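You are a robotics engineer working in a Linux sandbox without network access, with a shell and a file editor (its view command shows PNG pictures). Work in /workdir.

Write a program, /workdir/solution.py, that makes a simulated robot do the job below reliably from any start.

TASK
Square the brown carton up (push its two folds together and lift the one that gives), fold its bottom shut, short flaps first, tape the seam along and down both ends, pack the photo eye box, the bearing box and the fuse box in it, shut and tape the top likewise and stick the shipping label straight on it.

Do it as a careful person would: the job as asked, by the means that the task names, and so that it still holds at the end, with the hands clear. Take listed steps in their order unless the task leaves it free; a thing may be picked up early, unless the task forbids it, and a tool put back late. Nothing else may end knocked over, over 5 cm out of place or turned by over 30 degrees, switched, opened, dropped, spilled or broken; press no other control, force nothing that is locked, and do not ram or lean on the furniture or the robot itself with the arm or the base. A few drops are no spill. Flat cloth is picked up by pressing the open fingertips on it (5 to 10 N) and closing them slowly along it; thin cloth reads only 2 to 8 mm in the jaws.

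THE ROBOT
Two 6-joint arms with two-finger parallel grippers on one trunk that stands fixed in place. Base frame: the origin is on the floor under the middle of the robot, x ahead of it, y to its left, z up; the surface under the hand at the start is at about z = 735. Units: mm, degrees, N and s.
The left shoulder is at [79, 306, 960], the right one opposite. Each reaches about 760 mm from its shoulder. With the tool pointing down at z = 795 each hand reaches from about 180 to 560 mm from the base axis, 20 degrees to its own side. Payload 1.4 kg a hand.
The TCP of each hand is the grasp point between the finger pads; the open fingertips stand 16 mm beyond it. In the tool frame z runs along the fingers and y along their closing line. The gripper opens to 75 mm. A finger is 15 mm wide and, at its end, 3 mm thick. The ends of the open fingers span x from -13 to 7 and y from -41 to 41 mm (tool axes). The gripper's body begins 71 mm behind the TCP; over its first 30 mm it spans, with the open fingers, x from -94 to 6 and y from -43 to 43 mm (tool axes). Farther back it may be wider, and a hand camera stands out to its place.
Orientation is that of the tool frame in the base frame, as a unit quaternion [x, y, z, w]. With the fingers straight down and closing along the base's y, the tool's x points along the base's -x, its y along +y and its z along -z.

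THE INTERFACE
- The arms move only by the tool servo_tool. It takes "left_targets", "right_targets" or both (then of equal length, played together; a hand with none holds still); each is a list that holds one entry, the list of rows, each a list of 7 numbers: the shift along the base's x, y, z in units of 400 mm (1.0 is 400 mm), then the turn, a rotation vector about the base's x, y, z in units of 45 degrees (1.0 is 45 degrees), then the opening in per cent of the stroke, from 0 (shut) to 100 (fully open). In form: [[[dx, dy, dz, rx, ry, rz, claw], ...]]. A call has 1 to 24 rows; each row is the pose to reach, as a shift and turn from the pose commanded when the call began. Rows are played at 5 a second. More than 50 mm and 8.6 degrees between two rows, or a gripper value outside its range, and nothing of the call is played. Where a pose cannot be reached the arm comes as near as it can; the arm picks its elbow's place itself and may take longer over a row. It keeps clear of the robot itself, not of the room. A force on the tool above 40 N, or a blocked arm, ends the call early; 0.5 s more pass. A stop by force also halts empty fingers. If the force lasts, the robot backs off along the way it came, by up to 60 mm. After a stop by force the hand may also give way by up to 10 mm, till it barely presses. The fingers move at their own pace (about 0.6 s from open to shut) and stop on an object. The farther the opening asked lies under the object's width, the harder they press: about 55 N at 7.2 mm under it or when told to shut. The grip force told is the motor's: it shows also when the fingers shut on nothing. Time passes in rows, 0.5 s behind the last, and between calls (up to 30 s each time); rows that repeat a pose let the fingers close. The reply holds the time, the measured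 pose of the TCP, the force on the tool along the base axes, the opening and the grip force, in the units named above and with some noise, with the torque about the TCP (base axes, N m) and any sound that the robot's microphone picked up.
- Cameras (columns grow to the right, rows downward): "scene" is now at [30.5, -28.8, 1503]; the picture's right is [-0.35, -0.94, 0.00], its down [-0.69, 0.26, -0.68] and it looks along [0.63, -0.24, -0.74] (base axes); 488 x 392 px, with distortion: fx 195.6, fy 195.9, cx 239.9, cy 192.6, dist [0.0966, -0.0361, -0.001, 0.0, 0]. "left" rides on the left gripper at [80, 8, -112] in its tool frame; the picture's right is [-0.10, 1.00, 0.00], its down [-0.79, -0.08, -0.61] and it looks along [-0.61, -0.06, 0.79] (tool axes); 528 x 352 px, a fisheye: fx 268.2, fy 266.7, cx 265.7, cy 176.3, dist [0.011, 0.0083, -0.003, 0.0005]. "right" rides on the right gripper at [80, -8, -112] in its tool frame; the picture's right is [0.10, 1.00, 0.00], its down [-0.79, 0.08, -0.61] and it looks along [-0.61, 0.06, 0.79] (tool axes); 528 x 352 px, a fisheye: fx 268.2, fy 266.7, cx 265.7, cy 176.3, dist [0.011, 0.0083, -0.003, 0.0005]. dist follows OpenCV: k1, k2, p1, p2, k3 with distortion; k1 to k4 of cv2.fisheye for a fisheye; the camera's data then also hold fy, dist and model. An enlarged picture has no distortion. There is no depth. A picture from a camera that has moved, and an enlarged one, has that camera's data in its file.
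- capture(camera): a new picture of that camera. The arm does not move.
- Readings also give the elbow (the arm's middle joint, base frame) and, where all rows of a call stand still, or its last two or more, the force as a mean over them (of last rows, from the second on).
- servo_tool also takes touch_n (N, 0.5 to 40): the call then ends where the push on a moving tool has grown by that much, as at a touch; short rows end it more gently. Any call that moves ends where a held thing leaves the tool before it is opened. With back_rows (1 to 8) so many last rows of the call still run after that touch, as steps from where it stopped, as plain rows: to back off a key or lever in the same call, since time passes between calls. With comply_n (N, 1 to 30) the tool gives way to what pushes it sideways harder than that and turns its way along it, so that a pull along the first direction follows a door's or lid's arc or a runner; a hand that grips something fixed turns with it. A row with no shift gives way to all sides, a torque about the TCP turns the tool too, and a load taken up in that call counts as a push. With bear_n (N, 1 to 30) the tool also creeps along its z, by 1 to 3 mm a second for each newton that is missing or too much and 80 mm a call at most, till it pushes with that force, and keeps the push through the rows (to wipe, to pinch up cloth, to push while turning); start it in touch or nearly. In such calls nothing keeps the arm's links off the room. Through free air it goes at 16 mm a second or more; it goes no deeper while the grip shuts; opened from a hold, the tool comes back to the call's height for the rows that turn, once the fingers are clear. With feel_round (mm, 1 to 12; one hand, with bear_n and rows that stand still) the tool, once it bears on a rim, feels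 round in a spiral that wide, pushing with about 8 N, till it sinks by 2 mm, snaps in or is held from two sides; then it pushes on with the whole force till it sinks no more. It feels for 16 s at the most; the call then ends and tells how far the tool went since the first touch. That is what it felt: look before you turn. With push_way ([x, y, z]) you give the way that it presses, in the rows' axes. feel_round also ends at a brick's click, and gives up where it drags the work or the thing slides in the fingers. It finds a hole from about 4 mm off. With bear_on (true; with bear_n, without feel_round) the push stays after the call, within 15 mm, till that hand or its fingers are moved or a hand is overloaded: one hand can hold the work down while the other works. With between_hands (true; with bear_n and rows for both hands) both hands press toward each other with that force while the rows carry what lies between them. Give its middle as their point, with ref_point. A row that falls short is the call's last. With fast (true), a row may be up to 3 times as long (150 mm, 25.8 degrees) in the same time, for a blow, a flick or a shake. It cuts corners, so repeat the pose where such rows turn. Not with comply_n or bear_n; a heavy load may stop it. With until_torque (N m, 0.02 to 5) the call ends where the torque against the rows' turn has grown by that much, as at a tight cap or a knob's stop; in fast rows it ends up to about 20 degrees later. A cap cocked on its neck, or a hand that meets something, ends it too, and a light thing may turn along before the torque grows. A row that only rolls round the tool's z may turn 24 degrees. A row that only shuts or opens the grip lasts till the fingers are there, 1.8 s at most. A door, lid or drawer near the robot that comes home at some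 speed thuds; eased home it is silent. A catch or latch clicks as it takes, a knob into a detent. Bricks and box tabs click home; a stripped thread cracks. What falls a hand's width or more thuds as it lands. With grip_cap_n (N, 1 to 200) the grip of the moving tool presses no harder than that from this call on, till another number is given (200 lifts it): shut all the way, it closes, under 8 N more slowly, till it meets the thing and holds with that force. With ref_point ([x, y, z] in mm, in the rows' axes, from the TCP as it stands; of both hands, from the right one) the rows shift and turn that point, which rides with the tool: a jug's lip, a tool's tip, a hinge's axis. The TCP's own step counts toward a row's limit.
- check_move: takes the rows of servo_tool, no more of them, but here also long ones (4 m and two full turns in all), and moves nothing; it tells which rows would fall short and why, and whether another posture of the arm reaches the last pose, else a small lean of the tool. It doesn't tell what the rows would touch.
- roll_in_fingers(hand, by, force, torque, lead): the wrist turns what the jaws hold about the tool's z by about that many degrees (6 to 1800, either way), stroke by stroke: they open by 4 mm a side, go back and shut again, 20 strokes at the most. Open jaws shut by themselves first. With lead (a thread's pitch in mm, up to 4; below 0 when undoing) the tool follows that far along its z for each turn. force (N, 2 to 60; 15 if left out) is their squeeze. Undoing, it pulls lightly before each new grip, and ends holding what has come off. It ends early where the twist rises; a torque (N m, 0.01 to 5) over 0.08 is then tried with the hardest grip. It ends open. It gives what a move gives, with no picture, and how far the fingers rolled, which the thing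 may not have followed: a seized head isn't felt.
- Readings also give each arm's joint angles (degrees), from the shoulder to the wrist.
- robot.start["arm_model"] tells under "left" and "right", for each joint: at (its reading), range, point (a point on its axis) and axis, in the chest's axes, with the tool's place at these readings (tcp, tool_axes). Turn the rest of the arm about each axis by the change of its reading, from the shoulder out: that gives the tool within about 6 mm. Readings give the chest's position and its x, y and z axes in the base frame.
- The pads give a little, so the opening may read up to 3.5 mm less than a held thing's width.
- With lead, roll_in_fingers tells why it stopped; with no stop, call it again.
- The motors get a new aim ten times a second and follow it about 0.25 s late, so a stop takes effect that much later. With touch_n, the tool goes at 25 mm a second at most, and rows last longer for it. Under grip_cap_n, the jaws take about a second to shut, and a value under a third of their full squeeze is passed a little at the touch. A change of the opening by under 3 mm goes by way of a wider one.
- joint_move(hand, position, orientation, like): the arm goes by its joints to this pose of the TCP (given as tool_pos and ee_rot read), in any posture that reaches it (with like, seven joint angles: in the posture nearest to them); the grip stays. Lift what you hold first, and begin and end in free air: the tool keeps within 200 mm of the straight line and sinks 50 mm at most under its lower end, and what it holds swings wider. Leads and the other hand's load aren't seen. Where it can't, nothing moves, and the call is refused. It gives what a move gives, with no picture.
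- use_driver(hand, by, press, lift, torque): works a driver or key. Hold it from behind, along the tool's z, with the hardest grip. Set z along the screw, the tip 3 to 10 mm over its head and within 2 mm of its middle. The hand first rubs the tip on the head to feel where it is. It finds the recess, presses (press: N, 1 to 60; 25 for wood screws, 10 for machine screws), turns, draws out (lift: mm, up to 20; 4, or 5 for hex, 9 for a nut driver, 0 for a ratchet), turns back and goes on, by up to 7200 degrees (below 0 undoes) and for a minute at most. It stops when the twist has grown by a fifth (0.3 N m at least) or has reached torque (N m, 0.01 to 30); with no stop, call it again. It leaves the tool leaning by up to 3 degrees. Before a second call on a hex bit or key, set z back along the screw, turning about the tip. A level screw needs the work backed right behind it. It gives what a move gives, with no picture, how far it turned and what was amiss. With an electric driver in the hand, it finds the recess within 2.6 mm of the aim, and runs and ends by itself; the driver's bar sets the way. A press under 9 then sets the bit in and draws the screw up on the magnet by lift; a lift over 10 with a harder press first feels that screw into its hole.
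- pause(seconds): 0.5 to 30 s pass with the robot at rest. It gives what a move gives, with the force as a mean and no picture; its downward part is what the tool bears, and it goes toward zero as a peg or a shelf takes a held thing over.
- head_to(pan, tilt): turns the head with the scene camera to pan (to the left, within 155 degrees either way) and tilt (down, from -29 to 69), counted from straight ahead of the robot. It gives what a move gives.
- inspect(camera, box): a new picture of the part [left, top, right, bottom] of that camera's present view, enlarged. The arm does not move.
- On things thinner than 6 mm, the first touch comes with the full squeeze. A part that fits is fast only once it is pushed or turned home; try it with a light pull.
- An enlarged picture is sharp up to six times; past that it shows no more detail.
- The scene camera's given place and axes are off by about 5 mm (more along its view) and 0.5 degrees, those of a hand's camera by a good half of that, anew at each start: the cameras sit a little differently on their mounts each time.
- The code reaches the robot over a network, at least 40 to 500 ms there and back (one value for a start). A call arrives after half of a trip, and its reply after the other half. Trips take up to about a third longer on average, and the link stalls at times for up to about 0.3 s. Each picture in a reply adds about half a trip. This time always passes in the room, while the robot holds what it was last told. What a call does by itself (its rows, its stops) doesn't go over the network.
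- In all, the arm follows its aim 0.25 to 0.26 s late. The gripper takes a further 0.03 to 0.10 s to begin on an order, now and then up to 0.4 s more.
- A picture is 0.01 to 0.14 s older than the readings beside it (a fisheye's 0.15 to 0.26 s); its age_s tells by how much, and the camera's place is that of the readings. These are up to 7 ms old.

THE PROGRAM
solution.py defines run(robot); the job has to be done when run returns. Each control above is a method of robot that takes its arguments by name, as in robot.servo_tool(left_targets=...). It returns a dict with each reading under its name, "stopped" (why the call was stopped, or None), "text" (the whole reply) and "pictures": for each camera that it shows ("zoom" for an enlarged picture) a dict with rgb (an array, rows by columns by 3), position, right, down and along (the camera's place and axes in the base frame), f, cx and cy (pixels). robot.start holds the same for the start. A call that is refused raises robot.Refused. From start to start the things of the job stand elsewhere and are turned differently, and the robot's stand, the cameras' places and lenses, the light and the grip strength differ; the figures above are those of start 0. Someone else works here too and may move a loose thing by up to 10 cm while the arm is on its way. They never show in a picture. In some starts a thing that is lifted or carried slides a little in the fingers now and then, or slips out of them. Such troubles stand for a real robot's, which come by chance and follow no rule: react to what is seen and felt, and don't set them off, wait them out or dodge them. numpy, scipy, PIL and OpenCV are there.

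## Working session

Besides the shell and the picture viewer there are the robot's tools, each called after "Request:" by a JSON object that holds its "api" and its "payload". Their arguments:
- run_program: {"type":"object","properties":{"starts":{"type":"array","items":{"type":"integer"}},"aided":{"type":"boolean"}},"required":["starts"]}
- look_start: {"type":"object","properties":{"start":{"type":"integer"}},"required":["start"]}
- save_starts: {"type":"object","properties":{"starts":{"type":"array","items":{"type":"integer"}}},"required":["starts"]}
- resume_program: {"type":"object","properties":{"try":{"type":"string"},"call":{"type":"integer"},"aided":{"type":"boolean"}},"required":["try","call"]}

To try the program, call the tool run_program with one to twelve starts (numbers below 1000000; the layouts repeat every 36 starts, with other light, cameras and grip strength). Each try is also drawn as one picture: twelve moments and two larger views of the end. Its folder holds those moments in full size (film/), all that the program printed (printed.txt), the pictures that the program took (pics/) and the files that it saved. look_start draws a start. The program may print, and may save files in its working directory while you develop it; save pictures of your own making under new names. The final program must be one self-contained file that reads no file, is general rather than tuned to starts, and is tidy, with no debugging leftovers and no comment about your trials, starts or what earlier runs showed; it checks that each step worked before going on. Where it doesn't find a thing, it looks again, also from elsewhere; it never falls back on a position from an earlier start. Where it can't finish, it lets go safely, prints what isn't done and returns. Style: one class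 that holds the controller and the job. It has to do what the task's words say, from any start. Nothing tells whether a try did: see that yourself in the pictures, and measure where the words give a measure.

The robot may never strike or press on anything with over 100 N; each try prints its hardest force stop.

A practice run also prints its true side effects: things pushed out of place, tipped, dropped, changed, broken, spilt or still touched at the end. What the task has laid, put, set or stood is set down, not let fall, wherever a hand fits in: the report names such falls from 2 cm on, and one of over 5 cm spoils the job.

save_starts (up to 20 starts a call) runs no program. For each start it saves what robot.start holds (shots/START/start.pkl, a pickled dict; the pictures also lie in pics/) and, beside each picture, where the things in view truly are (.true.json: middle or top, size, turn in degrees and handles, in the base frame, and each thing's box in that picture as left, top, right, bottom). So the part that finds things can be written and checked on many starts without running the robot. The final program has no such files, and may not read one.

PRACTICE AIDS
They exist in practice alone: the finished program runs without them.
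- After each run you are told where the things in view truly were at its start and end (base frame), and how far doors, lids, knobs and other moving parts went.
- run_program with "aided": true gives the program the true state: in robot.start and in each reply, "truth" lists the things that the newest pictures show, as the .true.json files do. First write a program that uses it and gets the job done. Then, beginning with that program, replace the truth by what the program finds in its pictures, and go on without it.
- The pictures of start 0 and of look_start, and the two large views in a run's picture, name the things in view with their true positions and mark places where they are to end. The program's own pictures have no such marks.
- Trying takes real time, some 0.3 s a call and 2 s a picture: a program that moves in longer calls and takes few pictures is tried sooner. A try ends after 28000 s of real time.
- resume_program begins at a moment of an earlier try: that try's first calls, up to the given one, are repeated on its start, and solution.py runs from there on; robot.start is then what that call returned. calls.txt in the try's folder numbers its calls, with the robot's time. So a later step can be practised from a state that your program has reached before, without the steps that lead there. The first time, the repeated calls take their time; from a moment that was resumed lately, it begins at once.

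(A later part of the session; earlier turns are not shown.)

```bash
        self.phase(plans, 1, 10, 2)
        if max(length(strayed(hand, plans[hand][1])) for hand in SIDE) > 18:
            raise RuntimeError('the long flaps do not shut')
        self.shape = standing(self.middle, 90, 90)
        self.reading = self.robot.pause(seconds=8.)
        self.follow({'left': chain([plans['left'][2], hold])}, 15, 2)
        if abs(strayed('left', hold)[2] - 3) > 8:
            raise RuntimeError('the long flaps do not lie flat')
        self.phase({'right': plans['right']}, 2, 22, 0)

    def roll_tape(self, tape, seam, side):
        """Runs the gun over the carton; the left hand gives way once the tape holds the flaps."""
        self.approach({'right': tape})
        laid = ['rip' in self.roll(whole, seam[0]) for whole in tape[1:3]]
        if all(laid):
            self.follow({'left': chain([seam[1], side[0]])}, 15)
            laid += ['rip' in self.roll(whole, side[0]) for whole in tape[3:5]]
        if not all(laid):
            raise RuntimeError('the tape does not run')
        any('snap' in self.roll(part(tape[5], [k]), side[0]) for k in range(len(tape[5].poses)))
        self.follow({'right': tape[6], 'left': side[1]}, 20)

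    def roll(self, tape, hold):
        """The gun follows a way while the left hand holds the carton against it. Gives what was heard."""
        self.heard = ''
        forces = hold.forces[-1] - .8 * tape.forces * (1, 1, 0)
        self.follow({'right': tape, 'left': way(hold.poses[-1], hold.widths[-1], forces)}, 11)
        return self.heard

''')
sub(G,"bent = self.measure(*shapes) if self.doubt else self.measure() * 0","bent = self.measure(*shapes[:3 if self.doubt else 1])")
sub(E,"YAWS = {","WALL_HOLD, FLAP_HOLD = 12., 6.                       # how long card is held bent to take its set\nYAWS = {")
sub(D,"def flap_point(","""# The quarter turns: the frame, the half width between the hands, and the heights of the carton's middle.
STAND_UP = ACROSS, CARTON_LENGTH / 2 + BOARD, CARTON_WIDTH / 2 + BOARD, UPSIDE_DOWN
LAY_ON_END = shift(), CARTON_WIDTH / 2 + BOARD, UPSIDE_DOWN, CARTON_LENGTH / 2 + BOARD
SET_UPRIGHT = shift(), CARTON_WIDTH / 2 + BOARD, CARTON_LENGTH / 2 + BOARD, UPRIGHT


def flap_point(""")
sub('src/c_shapes.py',"def box_shape(name):","ON_END = placed(shift(z=CARTON_LENGTH / 2 + BOARD) @ turn(Y, 90), carton_shape(upper=[90] * 4))\n\n\ndef box_shape(name):")

open('src/h_pack.py','w').write('''    @staticmethod
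    def packing_options(name):
        """For each hand and grip that fit in the carton: both, the packing and the picking."""
        options = []
        for lean in (0, 6, -6, 12, -12, 18, -18, 24):
            grips = [box_grip(name, lean, x) for x in (0, 8, -8, 16, -16)]
            fits = [(min(cost for cost, _ in action), k, action) for k, action in enumerate(packing(name, grip) for grip in grips) if action]
            if fits:
                _, k, action = min(fits)
                options += [(hand, grips[k], action, picking(name, grips[k])) for hand in SIDE]
        return options

    def pick_costs(self, name, options):
        with self.reaching_for(name) as place:
            return np.array([self.effort([(hand, pick)], place) for hand, _, _, pick in options])

    def place_for_packing(self):
        self.measure()
        options = {name: self.packing_options(name) for name in BOXES}
        picks = {name: np.minimum(self.pick_costs(name, options[name]), 10) for name in BOXES}

        def needs(places, boxes):
            return sum(np.min([self.effort([(hand, action)], places, boxes=0) + pick
                               for (hand, _, action, _), pick in zip(options[name], picks[name])], 0) for name in BOXES)
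        self.bring(needs, self.facing(-40)[2], self.drag)

    def pack(self, name):
        """Packs a box; one that no hand can take straight to the carton is first laid within reach."""
        options = self.packing_options(name)
        for _ in range(4):
            self.measure()
            if name not in self.places and self.seen_inside(name):
                return
            self.refind(name)
            packs = np.array([self.effort([(hand, action)], self.places['carton']) for hand, _, action, _ in options])
            costs = packs + self.pick_costs(name, options)
            if costs.min() < packs.min() + 10:
                break
            hand, _, _, pick = options[packs.argmin()]
            self.shift_box(name, lambda spots: self.effort([(hand, pick)], spots))
        else:
            raise RuntimeError(f'the {name} is out of reach')
        hand, grip, action, pick = options[self.choose(costs)]
        with self.reaching_for(name) as place:
            pick = self.plan(hand, pick, place)
        self.grasp(hand, name, pick, box_load(name, grip), BOXES[name][1][1], GENTLE)
        self.set_down(hand, name, self.plan(hand, action))

    def label_options(self):
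        """For the best grips and both halves of the top: the cost of peeling, the hand, the grip and the label's frame."""
        grips = [(cost, hand, label_grip(*style)) for hand in SIDE
                 for cost, style in styles({0: 0, 20: .5, -20: .5, 38: 1.5, -38: 1.5, 52: 4, -52: 4}, {90: 0, -90: 0})]
        with self.reaching_for('label') as place:
            grips = [(cost + self.effort([(hand, peeling(grip))], place), hand, grip) for cost, hand, grip in grips]
        return [(*option, shift(0, side, UPRIGHT + HALF_HEIGHTS[0] + BOARD))
                for option in sorted(grips, key=lambda option: option[0])[:10] for side in (30, -30)]

    def lay_label(self):
        """One hand peels the label off and lays it on; the other holds its far end till the fingers are out."""
        def holder(hand, stick):
            return [corners for joints in self.posture(hand, chain(stick[2:]).poses[[0, -1]])[0] for corners in self.arm_blocks(hand, joints)]

        def needs(places, boxes):
            pins = {hand: self.effort([(OTHER[hand], pinning(options[0][3] @ shift(y=-30))[::4])], places) for hand in SIDE}
            return np.min([cost + pins[hand] + self.effort([(hand, sticking(frame, grip))], places)
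                           for cost, hand, grip, frame in options], 0)
        self.measure()
        if self.label_on_top() is not None:
            return
        self.refind('label')
        options = self.label_options()
        self.facing(0)
        self.bring(needs, 0, self.slide)
        place, options, costs = self.places['carton'], self.label_options(), []
        for cost, hand, grip, frame in options:
            cost += self.effort([(hand, sticking(frame, grip))], place)
            if cost < 60:
                cost += self.rate(OTHER[hand], pinning(frame), place, blocks=holder(hand, self.plan(hand, sticking(frame, grip)))).min()
            costs.append(cost)
        _, hand, grip, frame = options[self.choose(costs)]
        with self.reaching_for('label') as place:
            peel = {hand: self.plan(hand, peeling(grip), place)}
        stick = {hand: self.plan(hand, sticking(frame, grip))}
        pin = {OTHER[hand]: self.plan(OTHER[hand], pinning(frame), blocks=holder(hand, stick[hand]))}
        self.approach(peel)
        self.phase(peel, 1, 10, 2)
        self.phase(peel, 2, hold=5)
        self.phase(peel, 3, 7)
        self.approach(stick)
        self.phase(stick, 1, 6, 2)
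        self.approach(pin)
        self.phase(stick, 2, 6, 2)
        self.phase(stick, 3, hold=3)
        self.phase(stick, 4, 8)
        self.phase(pin, 1)
        self.measure()
        if self.label_on_top() is None:
            raise RuntimeError('the label is not on the carton')

    def press_label(self):
        self.measure()
        place = self.label_on_top()
        if place is None:
            raise RuntimeError('the label is not on the carton')
        action = dabbing(shift(*place[:2], UPRIGHT + HALF_HEIGHTS[0] + BOARD) @ turn(Z, place[2]))
        hand = min(SIDE, key=lambda hand: self.effort([(hand, action)], self.places['carton']))
        self.approach({hand: self.plan(hand, action)}, 14)
        self.measure()
        place = self.label_on_top()
        if place is None or abs(place[2]) > 10:
            raise RuntimeError('the label does not lie straight')

    def steps(self):
        shut = [('fold the short flaps', self.fold_short_flaps), ('fold the long flaps and tape the seam', self.tape_shut)]
        return [('find the things', self.survey), ('locate the hands', self.calibrate), ('square the carton up', self.square_up),
                ('stand it bottom up', self.stand_up), *((f'{name} of the bottom', step) for name, step in shut),
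                ('lay it on end', self.lay_on_end), ('set it upright', self.set_upright),
                ('bring it within reach', self.place_for_packing),
                *((f'pack the {name}', lambda name=name: self.pack(name)) for name in BOXES),
                *((f'{name} of the top', step) for name, step in shut),
                ('lay the label on', self.lay_label), ('press the label on', self.press_label)]

    def run(self):
        steps = self.steps()
        try:
            while steps:
                self.retry(steps[0][1])
                del steps[0]
        except (RuntimeError, self.robot.Refused) as trouble:
            print(f'Stopped: {trouble}. Not done:', '; '.join(name for name, _ in steps))
            self.let_go()


def run(robot):
    Packer(robot).run()
''')

# harness and sim
H='harness.py'
sub(H,"traced('match_carton', lambda s, r, *a: f'{r[0]} {r[1]:.2f}')\n","""_match = Packer.match
def match(view, shape, guesses):
    r = _match(view, shape, guesses); LOG(f'match_carton {r[0]} {r[1]:.2f}'); return r
Packer.match = staticmethod(match)
for _n in ('tape_cover', 'label_on_top', 'seen_inside'): traced(_n, lambda s, r, *a: f'{r}')
traced('draw_box', lambda s, r, n: f'{n} {s.places[n]}')
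""")
between(H,'def plan(s,','def run(robot)','''def plan(s, hand, action, start=None, goal=None, load=EMPTY, blocks=()):
    c = s.rate(hand, action, s.places['carton'] if start is None else start, goal, load, blocks=blocks)
    if c.min() > 8: LOG(f'plan {hand} cost {c.min():.1f} option {c.argmin()}')
    return _plan(s, hand, action, start, goal, load, blocks)
Packer.plan = plan
''')
sub(H,"if state['scene']: state['scene'] =","state['sight'] = None\n            if state['scene']: state['scene'] =")
S='sim.py'
sub(S,"        if shapes: s.shape=shapes[0]\n        return 0","        if shapes: s.shape=shapes[0]\n        return 0\n    def tape_cover(s): return 1\n    labelled=0\n    def label_on_top(s):\n        s.labelled+=1; return np.array([0,30,0.]) if s.labelled>1 else None\n    def draw_box(s,n): a=s.places[n]; super().draw_box(n); s.say('DRAW %s %s'%(n[:5],(s.places[n]-a).round()))")
sub(S,"        if len(t.poses)==1: s.heard+='snap'","        return 'rip snap'")
sub(S,"def plan(s,hand,action,start=None,goal=None,load=EMPTY):\n        c=s.rate(hand,action,s.places['carton'] if start is None else start,goal,load);","def plan(s,hand,action,start=None,goal=None,load=EMPTY,blocks=()):\n        c=s.rate(hand,action,s.places['carton'] if start is None else start,goal,load,blocks=blocks)\n        if sys._getframe(1).f_code.co_name=='lay_label' and 'peel' not in sys._getframe(1).f_locals: return super().plan(hand,action,start,goal,load,blocks)\n        pass;")
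sub(S,"return super().plan(hand,action,start,goal,load)\n    def retry","return super().plan(hand,action,start,goal,load,blocks)\n    def retry")
E
python sim.py "[30]" 1 & python sim.py "[3]" 1; wait
```

```text
30 find the things         0.0s
 3 find the things         0.0s
 3 locate the hands        0.1s views 8 8
30 locate the hands        0.1s views 8 8
30 square the carton up   12.9s r0 r1 l0 l0 l0 l0 l0 l0 BOX fuse  [587. 211. -62.] l0 r0 slide [ 481. -109.  -91.] l1 r1
 3 square the carton up   13.6s l0 l0 r0 r0 r0 r0 l0 l0 BOX beari [406. 154.  55.] l1 r0 slide [ 422. -197.  -91.] l1 r3
30 stand it bottom up      1.5s l0 r0 tip [ 481. -109.  -91.]
 3 stand it bottom up      1.3s l0 r2 tip [ 422. -197.  -91.]
30 fold the short flaps o  0.9s l0 r1
 3 fold the short flaps o  0.8s l0 r1
30 fold the long flaps an  4.7s r0 r1 drag [ 445. -147.   -5.] l0 l0 l1 r1 r0 r2
 3 fold the long flaps an  4.6s r3 r2 drag [ 436. -178.   -7.] l0 l0 l1 r1 r3 r2
30 lay it on end           1.6s l0 r0 tip [ 477. -146.   -2.]
 3 lay it on end           1.7s l0 r0 tip [ 436. -178.   -7.]
30 set it upright          0.5s l0 r0 tip [ 477. -146.   -2.]
 3 set it upright          0.6s l0 r0 tip [ 436. -178.   -7.]
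30 bring it within reach   7.8s r1 drag [473.  -4.  29.]
30 pack the photo eye box  1.1s r1 r2 l1 l0 l3 l0 r4 r1 BOX photo [402. 292.  22.] l0 l4
30 pack the bearing box    0.3s l0 l3
30 pack the fuse box       0.3s l0 l2
 3 bring it within reach   9.4s r0 drag [ 425. -136.   19.]
 3 pack the photo eye box  0.3s r8 r4
 3 pack the bearing box    0.3s l0 l4
30 fold the short flaps o  1.7s r1 drag [ 474.   -3. -104.] l0 r0
 3 pack the fuse box       0.7s l8 l0 l9 l0 BOX fuse  [433.  77.  51.] r0 r1
 3 fold the short flaps o  1.5s r0 drag [ 424. -136. -109.] l0 r0
30 fold the long flaps an  2.4s r0 r0 drag [ 456. -150.    3.] l0 l0 l0 r1 r0 r5
 3 fold the long flaps an  2.3s r3 r0 drag [ 462. -175.    0.] l0 l0 l1 r1 r3 r7
30 lay the label on        1.8s l0 r0
30 press the label on      0.0s r0
30 done worst 5 rows 1308
 3 lay the label on        1.9s l0 r0
 3 press the label on      0.0s r0
3 done worst 9 rows 1308
```

```bash
cd /workdir && ls && cat mk.sh && cat harness.py && wc -l src/*
```

```text
L.py
__pycache__
a1.py
a10.py
a2.py
a3.py
a4.py
a5.py
a6.py
a7.py
a8.py
a8b.py
a9.py
c1.py
c2.py
c3.py
c4.py
c5.py
c6.py
c7.py
c8.py
cams.pkl
dev.py
dry.py
hand.pkl
harness.py
kin.py
kin0.py
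last.sh
layouts.pkl
lg.sh
lib0.py
lib1.py
lib2.py
lib2_.py
lib3.py
mk.sh
mk_old.sh
mont.py
p1.py
p2.py
p3.py
pics
runs
shots
sim.py
smoke.py
solution.py
src
src_039
start0
sum.py
t.py
tb.py
v
vis0.py
#!/bin/bash
# mk.sh [upto] [try call]  -> development build;  mk.sh final -> clean build
if [ "$1" = final ]; then cat src/*.py > solution.py; exit; fi
R=None; [ -n "$2" ] && R="('$2', $3)"
(echo "import os; os.environ['OPENBLAS_NUM_THREADS']='1'"; cat src/*.py; echo "UPTO, RESUME = ${1:-99}, $R"; cat harness.py; [ -n "$X" ] && cat $X) > solution.py; python -m py_compile solution.py && echo built


# ======== development harness
import pickle, time, traceback
np.set_printoptions(precision=1, suppress=True, linewidth=200)
class Counting:
    def __init__(s, robot, n): s.robot = robot; s.n = n; s.start = robot.start; s.Refused = robot.Refused; s.truth = {}; s.now = []; s.t = 0
    def __getattr__(s, k):
        f = getattr(s.robot, k)
        def g(**a):
            s.n += 1
            try: r = f(**a)
            except s.Refused as e: LOG(f'REFUSED {k} {e}'); raise
            s.t = r.get('time_s', s.t)
            if r.get('stopped'): LOG(f'STOP {k} {r["stopped"]}')
            if r.get('heard'): LOG(f'heard {r["heard"]}')
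            if 'out of reach' in r.get('text', ''): LOG('REACH ' + r['text'][-400:])
            if k in ('inspect', 'capture'): s.now = r.get('truth') or []; s.truth.update({t['name']: t for t in s.now})
            return r
        return g
def LOG(t):
    with open('log.txt', 'a') as f: f.write(f'{C.n:4d} {C.t:4.0f} {time.process_time():4.0f} {t}\n')
def traced(name, after=None, before=None):
    f = getattr(Packer, name)
    def g(s, *a, **k):
        if before: LOG(f'{name} {before(s, *a, **k)}')
        r = f(s, *a, **k)
        if after:
            t = after(s, r, *a, **k)
            if t: LOG(f'{name}: {t}')
        return r
    setattr(Packer, name, g)
def angles():
    o = [''.join(w[0] for w in t['name'].split()[2:]).replace('bw', 'Bw') + f"={t['now']:.0f}" for t in C.now if 'now' in t]
    o += [f"{t['name'][:7]}{[round(v) for v in t['centre']]}y{t['yaw']:.0f}t{t['tilt']}" for t in C.now if t['name'] in ('brown carton', 'shipping label', *BOXES)]
    return ' '.join(sorted(o))
TRUE = {'carton': 'brown carton', 'label': 'shipping label', 'tape gun': 'red tape gun', 'leaflet': 'carton leaflet'}
def versus(s, n):
    t = C.truth.get(TRUE.get(n, n)); return f"{n} {s.places.get(n)} true {t and (t['centre'], t['yaw'], t['tilt'])}"
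traced('survey', lambda s, r: f'edges {s.near} {s.left}\n' + '\n'.join('      ' + versus(s, n) for n in s.places))
traced('fit_arm', lambda s, r, h: f'{h} {len(s.sightings[h])} {s.errors[h]}')
traced('measure', lambda s, r, *a: f"{r} {s.places['carton']} {angles()}")
_match = Packer.match
def match(view, shape, guesses):
    r = _match(view, shape, guesses); LOG(f'match_carton {r[0]} {r[1]:.2f}'); return r
Packer.match = staticmethod(match)
for _n in ('tape_cover', 'label_on_top', 'seen_inside'): traced(_n, lambda s, r, *a: f'{r}')
traced('draw_box', lambda s, r, n: f'{n} {s.places[n]}')
traced('measure_corner', lambda s, r: f"{s.corner:.1f} {s.places['carton']} {angles()}")
traced('refind', lambda s, r, n: versus(s, n))
traced('confirm', lambda s, r, h, n: f'{r - s.places[n]}')
traced('follow', lambda s, r, ways, *a, **k: ' | '.join(f"{h[0]} {origin(w.poses[-1]).round()} e{(origin(s.tip(h)) - origin(w.poses[-1])).round()} F{w.forces[-1].round()} w{s.opening(h):.0f}" for h, w in ways.items()))
for _n in ('slide', 'drag'): traced(_n, before=lambda s, g: f"{s.places['carton']} -> {g}")
traced('shift_box', lambda s, r, n, d: f'{n} {s.places[n]}')
def rolled(s, r, tape, hold):
    F = inverse(on_table(*s.places['carton'])); p = s.loads['right'].point; now = carry(F @ s.tip('right'), p[None])[0]; aim_ = carry(F @ tape.poses[-1], p[None])[0]
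    s.zoom((*s.places['carton'][:2], 880), 560)
    return f"roller {aim_.round()} e{(now - aim_).round()} turn {six_of(F @ s.tip('right') @ inverse(tape.poses[-1]) @ inverse(F))[3:].round()} {angles()}"
traced('roll', rolled)
traced('level', lambda s, r, h, w: f'{r[2, 3]:.1f} left {s.tip(h)[2, 3] - w.poses[-1, 2, 3]:.1f}')
traced('break_open', lambda s, r, p: f"{r} span {length(origin(s.tip('left')) - origin(s.tip('right'))):.1f}")
traced('let_go', before=lambda s: traceback.format_exc(limit=-1).strip().split('\n')[-1])
_plan = Packer.plan
def plan(s, hand, action, start=None, goal=None, load=EMPTY, blocks=()):
    c = s.rate(hand, action, s.places['carton'] if start is None else start, goal, load, blocks=blocks)
    if c.min() > 8: LOG(f'plan {hand} cost {c.min():.1f} option {c.argmin()}')
    return _plan(s, hand, action, start, goal, load, blocks)
Packer.plan = plan
def run(robot):
    global C
    C = Counting(robot, RESUME[1] if RESUME else 0); first = 0
    if RESUME:
        job = Packer.__new__(Packer); first, state = pickle.load(open(f'/workdir/runs/{RESUME[0]}/state_{RESUME[1]}.pkl', 'rb')); job.__dict__.update(state, robot=C, loads=dict.fromkeys(SIDE, EMPTY), returns={})
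    else: job = Packer(C)
    todo = job.steps()
    def wrapped(k, name, step):
        def g():
            state = {a: v for a, v in job.__dict__.items() if a not in ('robot', 'steps', 'loads', 'returns')}
            state['sight'] = None
            if state['scene']: state['scene'] = {a: v for a, v in state['scene'].items() if a not in ('rgb', 'chroma', 'tints')}
            state['reading'] = {a: v for a, v in state['reading'].items() if a != 'pictures'}
            pickle.dump((k, state), open(f'state_{C.n}.pkl', 'wb')); LOG(f'==== {k} {name}'); step()
        return g
    job.steps = lambda: [(n, wrapped(k, n, f)) for k, (n, f) in enumerate(todo)][first:UPTO]
    try: job.run()
    except Exception: LOG(traceback.format_exc()); print(traceback.format_exc()[-600:])
    try:
        job.zoom((*job.places['carton'][:2], 800), 450); C.capture(camera='scene')
        LOG('final ' + angles() + str([(t['centre'], t['yaw']) for t in C.now if t['name'] in ('red tape gun', 'label feeder')]))
        if C.now: job.stand_back(PARKED); C.head_to(pan=150., tilt=0.)
    except Exception: pass
    LOG('end')
  154 src/a_geo.py
  186 src/b_see.py
  144 src/c_shapes.py
  396 src/d_ways.py
  264 src/e_arms.py
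  224 src/f_look.py
  354 src/g_job.py
  135 src/h_pack.py
 1857 total
```

```bash
cd /workdir && cat src/e_arms.py
```

```text
# ---------------------------------------------------------------- the job

PARKED = {'left': np.array([75., -10, 100, 75, 0, 0]), 'right': np.array([-85., -10, 100, 75, 0, 0])}
READY = {'left': np.array([-5., 0, 100, 60, 0, 0]), 'right': np.array([-18., 0, 100, 60, 0, 0])}
OTHER = {'left': 'right', 'right': 'left'}
GENTLE, FIRM = 25., 200.                             # caps on the grip force
WALL_HOLD, FLAP_HOLD = 12., 6.                       # how long card is held bent to take its set
YAWS = {'carton': range(0, 360, 6), 'tape gun': range(0, 360, 6), 'label': range(-60, 61, 6), 'leaflet': range(-40, 41, 4)}
CLOSE_UP = {'carton': 580, 'tape gun': 460, 'leaflet': 600}


class Packer:
    """Steers the arms, keeps track of the things on the table and does the job."""

    def __init__(self, robot):
        self.robot, self.reading, self.heard = robot, robot.start, ''
        self.command = {hand: np.r_[self.read_joints(hand), 75] for hand in SIDE}    # joints and opening
        self.errors = {hand: np.zeros(15) for hand in SIDE}     # of the joints, the arm's place and its camera
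        self.mounts = {hand: inverse(self.read_pose(hand)) @ view_of(robot.start['pictures'][hand])['pose'] for hand in SIDE}
        self.sightings, self.touches = ({hand: [] for hand in SIDE} for _ in range(2))
        self.loads, self.returns, self.cap = dict.fromkeys(SIDE, EMPTY), {}, FIRM
        self.scene, self.sight, self.scene_error, self.near, self.left = None, None, np.eye(4), 150., 600.
        self.places, self.shape, self.corner, self.middle = {}, SHAPES['carton'], FLAT, UPSIDE_DOWN
        self.random, self.doubt = np.random.default_rng(0), 0.

    # ------------------------------------------------------------ moving

    def read_pose(self, hand):
        pose = shift(*self.reading[hand + '_tool_pos'])
        pose[:3, :3] = Rotation.from_quat(self.reading[hand + '_ee_rot']).as_matrix()
        return pose @ shift(z=TIP)

    def read_joints(self, hand):
        return solve_arm(hand, self.read_pose(hand))[0]

    def bent_joints(self, hand):
        """The readings with what the present push bends beyond them."""
        joints = self.read_joints(hand)
        return joints - (self.command[hand][:6] - joints) * STIFFNESS * FLEX

    def tip(self, hand):
        return true_pose(hand, self.bent_joints(hand), self.errors[hand])

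    def opening(self, hand):
        return self.reading[hand + '_gripper_width']

    def posture(self, hand, poses):
        """The true joints for these poses, the frames of the arm, and the margin of its reach."""
        stand = shift(*self.errors[hand][6:9])
        joints, room = solve_arm(hand, inverse(stand) @ poses)
        return joints, [stand @ frame for frame in arm_frames(hand, joints)], room

    def orders(self, hand, joints, frames, forces, load):
        """The joints to command so that the soft arm stands at these, bears its load and exerts these forces."""
        moments = (np.cross(direct(frames[-1], load.point), forces) + np.cross(direct(frames[-1], load.centre), load.weight * Z))
        give = joint_torques(frames, forces + load.weight * Z, moments) * (1 / STIFFNESS + FLEX)
        return joints - self.errors[hand][:6] - sag(frames), give

    def route_of(self, hand, whole):
        """The commands for a way. The robot takes an arm that lags by 130 mm for blocked."""
        idle, give = self.orders(hand, *self.posture(hand, whole.poses)[:2], whole.forces, self.loads[hand])
        lag = length(origin(arm_frames(hand, idle + give)[-1]) - origin(arm_frames(hand, idle)[-1]))
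        joints = idle + give * (112 / np.maximum(lag, 112))[:, None]
        return np.column_stack([np.clip(joints, JOINT_LOW + .5, JOINT_HIGH - .5), whole.widths])

    def drive(self, routes, step=36, hold=0):
        """Takes the arms through lists of commands together, by rows of up to step mm."""
        def tools(hand, commands):
            return arm_frames(hand, commands[:, :6])[-1] @ shift(z=-TIP)
        count, cuts, rows = max(map(len, routes.values())) + hold, 1, {}
        routes = {hand: np.vstack([self.command[hand], route, *[route[-1]] * (count - len(route))]) for hand, route in routes.items()}
        for hand, route in routes.items():
            poses = tools(hand, route)
            steps = np.array([six_of(pose) for pose in inverse(poses[:-1]) @ poses[1:]])
            cuts = np.maximum(cuts, np.ceil(np.max([length(steps[:, :3]) / step, length(steps[:, 3:]) / 7,
                                                    abs(np.diff(route[:, :6], axis=0)).max(1) / 7], 0)).astype(int))
        for hand, route in routes.items():
            rows[hand] = np.vstack([np.linspace([*a[:6], b[6]], b, n + 1)[1:] for a, b, n in zip(route, route[1:], cuts)])
        for first in range(0, cuts.sum(), 24):
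            targets = {}
            for hand in rows:
                start, *poses = tools(hand, np.vstack([self.command[hand], rows[hand][first:first + 24]]))
                targets[hand + '_targets'] = [[
                    [*((origin(pose) - origin(start)) / 400).tolist(), *(six_of(pose @ inverse(start))[3:] / 45).tolist(), float(row[6]) / .75]
                    for pose, row in zip(poses, rows[hand][first:])]]
            self.reading = self.robot.servo_tool(**targets, grip_cap_n=self.cap)
            self.heard += str(self.reading.get('heard', ''))
            self.command.update({hand: rows[hand][:first + 24][-1] for hand in rows})
            stop = self.reading['stopped']
            if stop or 'out of reach' in self.reading['text']:
                rest = {hand: rows.get(hand, self.command[hand][None]) for hand in SIDE}
                self.anchor()
                if not stop or 'left the tool' not in stop or any(self.loads[hand].weight for hand in SIDE):
                    raise RuntimeError(stop or 'a pose was out of reach')
                done = first + int(re.search(r'row (\d+)', stop)[1]) - 1
                return self.drive({hand: route[min(done, len(route) - 1):] for hand, route in rest.items()}, step)

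    def anchor(self):
        """After a stop the robot has changed its aim; this gives it a known one where the arms stand."""
        for hand in SIDE:
            joints = self.read_joints(hand)
            self.command[hand] = np.r_[joints, self.command[hand][6]]
            tool = arm_frames(hand, joints)[-1] @ shift(z=-TIP)
            try:
                self.reading = self.robot.joint_move(hand=hand, position=origin(tool).tolist(),
                                                     orientation=Rotation.from_matrix(tool[:3, :3]).as_quat().tolist())
            except self.robot.Refused:
                continue

    def follow(self, ways, step=14, hold=1):
        self.drive({hand: self.route_of(hand, whole) for hand, whole in ways.items()}, step, hold)

    def phase(self, plans, k, step=14, hold=1):
        """Follows one phase of the hands' plans."""
        self.follow({hand: phases[k] for hand, phases in plans.items()}, step, hold)

    def level(self, hand, whole):
        """The joints stick: repeats a way till it ends at the very height meant, and gives the shift that this took."""
        rise = 0
        for _ in range(6):
            self.follow({hand: moved(shift(z=rise), whole)}, 6)
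            miss = whole.poses[-1, 2, 3] - self.tip(hand)[2, 3]
            if abs(miss) < .9:
                break
            rise = np.clip(rise + .9 * miss, -8, 8)
        return shift(z=rise)

    def arm_blocks(self, hand, joints):
        """Blocks round an arm whose joints truly stand so."""
        frames = arm_frames(hand, joints)
        parts = [carry(frames[6], corners) for corners in HAND_BLOCKS]
        parts += [carry(frames[1], UPPER_ARM_BLOCK), carry(frames[2], block((0, FOREARM + 35), (-40, 40), (0, ELBOW_RISE + 40)))]
        return [corners + self.errors[hand][6:9] for corners in parts]

    def table(self):
        return block((self.near, 1200), (-1200, 900), (TABLE - 60, TABLE))

    def blocks(self, names):
        return [carry(on_table(*self.places[name]), corners) for name in names if name in self.places
                for corners in HULLS.get(name, [bounds(self.shape)])]

    @staticmethod
    def arm_balls(frames, widths, balls):
        """The middles and radii of balls round the hand, and of five more round the arm."""
        arm = np.stack([origin(frame) for frame in (frames[4], frames[3], frames[2] @ shift(130, 0, ELBOW_RISE), frames[2],
                                                    frames[1] @ shift(z=170))], -2)
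        return np.concatenate([hand_balls(frames[6], widths, balls), arm], -2), np.r_[balls[:, 3], 40, 42, 40, 55, 50]

    @staticmethod
    def body_margin(frames, middles, radii):
        """How far the balls of a hand stay from its own upper arm and from the trunk."""
        middles, radii = middles[..., :-5, :], radii[:-5]
        gaps = [gap(carry(inverse(frames[1]), middles), UPPER_ARM_BLOCK), *(gap(middles, corners) for corners in TRUNK)]
        return (np.min(gaps, 0) - radii).min(-1)

    def travel(self, goals):
        """Takes hands to these commands round all that is in the way."""
        routes = {}
        for hand, goal in goals.items():
            start, other = self.command[hand], OTHER[hand]
            balls = np.vstack([FINGER_BALLS, HAND_BALLS, self.loads[hand].balls])
            others = [self.command[other], *routes.get(other, [])[::-4]]
            blocks = [self.table(), *self.blocks(self.places), *(b for q in others for b in self.arm_blocks(other, q[:6] + self.errors[other][:6]))]

            def joints(bends, count):
                t = np.linspace(0, 1, count + 1)[:, None]
                bends = bends[..., None, :]
                bowed = start[:6] + t * (goal - start)[:6] + sin(180 * t) * bends[..., :6] + sin(360 * t) * bends[..., 6:]
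                return np.clip(bowed, JOINT_LOW + .5, JOINT_HIGH - .5)

            def cost(bends):
                path = joints(bends, 18)
                frames = [shift(*self.errors[hand][6:9]) @ frame for frame in arm_frames(hand, path + self.errors[hand][:6])]
                middles, radii = self.arm_balls(frames, np.full(path.shape[:-1], max(start[6], goal[6])), balls)
                margin = np.min([self.body_margin(frames, middles, radii),
                                 *((gap(middles, corners) - radii).min(-1) for corners in blocks)], 0)
                return dread(margin, 12).mean(-1) * 4 + length(np.diff(path, axis=-2)).sum(-1) / 25
            bends = search(cost, np.zeros(12), np.repeat((22, 8), 6), 40, 5)[0]
            count = 1 + int(abs(np.diff(joints(bends, 18), axis=0)).max(1).sum() / 5)
            routes[hand] = np.column_stack([joints(bends, count)[1:], np.full(count, goal[6])])
        self.drive(routes)

    def approach(self, plans, step=22):
        """Brings hands to the beginning of their plans, and through the first phase."""
        self.travel({hand: self.route_of(hand, part(phases[0], [0]))[0] for hand, phases in plans.items()})
        self.phase(plans, 0, step)

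    def stand_back(self, postures=READY, hands=SIDE):
        goals = {hand: np.r_[postures[hand], self.command[hand][6]] for hand in hands}
        goals = {hand: goal for hand, goal in goals.items() if abs(goal - self.command[hand]).max() > 3}
        if goals:
            self.travel(goals)

    # ------------------------------------------------------------ planning

    def hindrance(self, middles, radii, boxes):
        """The cost of balls coming near the things beside the carton; boxes is the most that a box can cost."""
        total = 0
        for name in set(self.places) - {'carton'}:
            margin = np.min([(gap(middles, corners) - radii).min((-1, -2)) for corners in self.blocks([name])], 0)
            total = total + np.minimum(dread(margin, 7), boxes if name in BOXES else np.inf)
        return total

    @contextmanager
    def reaching_for(self, name):
        """While the way to a thing is planned, it is not in the way itself, but the carton is. Gives its place."""
        place, self.places['still carton'] = self.places.pop(name), self.places['carton']
        try:
            yield place
        finally:
            self.places[name] = place
            del self.places['still carton']

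    def rate(self, hand, action, starts, goals=None, load=EMPTY, boxes=np.inf, blocks=()):
        """The cost of each option of an action, for each of these places or of these moves of its frame."""
        ways = Way(*map(np.stack, zip(*(chain(phases) for _, phases in action))))
        if np.ndim(goals) + np.ndim(starts) > 2:
            ways = part(ways, (slice(None), [*range(0, len(ways.widths[0]) - 1, 2), -1]))
        stands = between(starts, starts if goals is None else goals, ways.shares[0])[..., None, :, :, :]
        poses = stands @ ways.poses
        room = solve_arm(hand, shift(*-self.errors[hand][6:9]) @ poses)[1].min(-1)
        costs = np.array([cost for cost, _ in action]) + dread(room, 2.5)
        hopeful = costs < np.minimum(costs.min(-1, keepdims=True) + 25, 60)
        joints, frames, room = self.posture(hand, poses[hopeful])
        idle, give = self.orders(hand, joints, frames, direct(stands, ways.forces)[hopeful], load)
        room = np.minimum(idle + give - JOINT_LOW, JOINT_HIGH - idle - give).min((-1, -2))
        widths = np.broadcast_to(ways.widths, poses.shape[:-2])[hopeful]
        middles, radii = self.arm_balls(frames, widths, np.vstack([FINGER_BALLS, load.balls, HAND_BALLS]))
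        own = slice(len(FINGER_BALLS) + len(load.balls), None)
        extra = dread(room, 2) / 2 + self.hindrance(middles, radii, boxes)
        extra += dread((gap(middles[..., own, :], self.table()) - radii[own]).min((-1, -2)), 3)
        extra += dread(self.body_margin(frames, middles, radii).min(-1), 8)
        if len(blocks):
            extra += dread(np.min([(gap(middles, corners) - radii).min((-1, -2)) for corners in blocks], 0), 14)
        costs[hopeful] += extra
        costs[~hopeful] += 60
        return costs

    def effort(self, works, starts, goals=None, boxes=np.inf):
        """The cost of works, each a hand, an action and perhaps a load, when they are done in the best way."""
        return sum(self.rate(hand, action, starts, goals, *load, boxes=boxes).min(-1) for hand, action, *load in works)

    def choose(self, costs):
        """The index of the least cost; after a failure, others that are nearly as low get their chance."""
        return np.argmin(costs + self.doubt * self.random.random(len(costs)))

    def plan(self, hand, action, start=None, goal=None, load=EMPTY, blocks=()):
        """The phases of an action's best option, in the base frame; at the carton if no place is given."""
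        start = self.places['carton'] if start is None else start
        costs = self.rate(hand, action, start, goal, load, blocks=blocks)
        if costs.min() > 75:
            raise RuntimeError(f'the {hand} hand has no way there')
        return [moved(between(start, start if goal is None else goal, whole.shares), whole)
                for whole in action[self.choose(costs)][1]]

    def crowding(self, hull, start, goals, boxes=np.inf, overhang=25):
        """The cost of the carton's going to these places: for the way, what is near it and the table's edges."""
        balls, radius = floor_balls(hull)
        corners = carry(on_table(*goals.T), hull)
        edge = np.minimum(corners[..., 0].min(-1) - self.near + overhang, self.left - corners[..., 1].max(-1))
        moves = abs(goals - start) @ (1 / 70, 1 / 70, 1 / 25)
        near = self.hindrance(carry(between(start, goals, (.25, .5, .75, 1)), balls), radius, boxes)
        return near + dread(edge, 8) + moves + 3 * (moves > 0)
```

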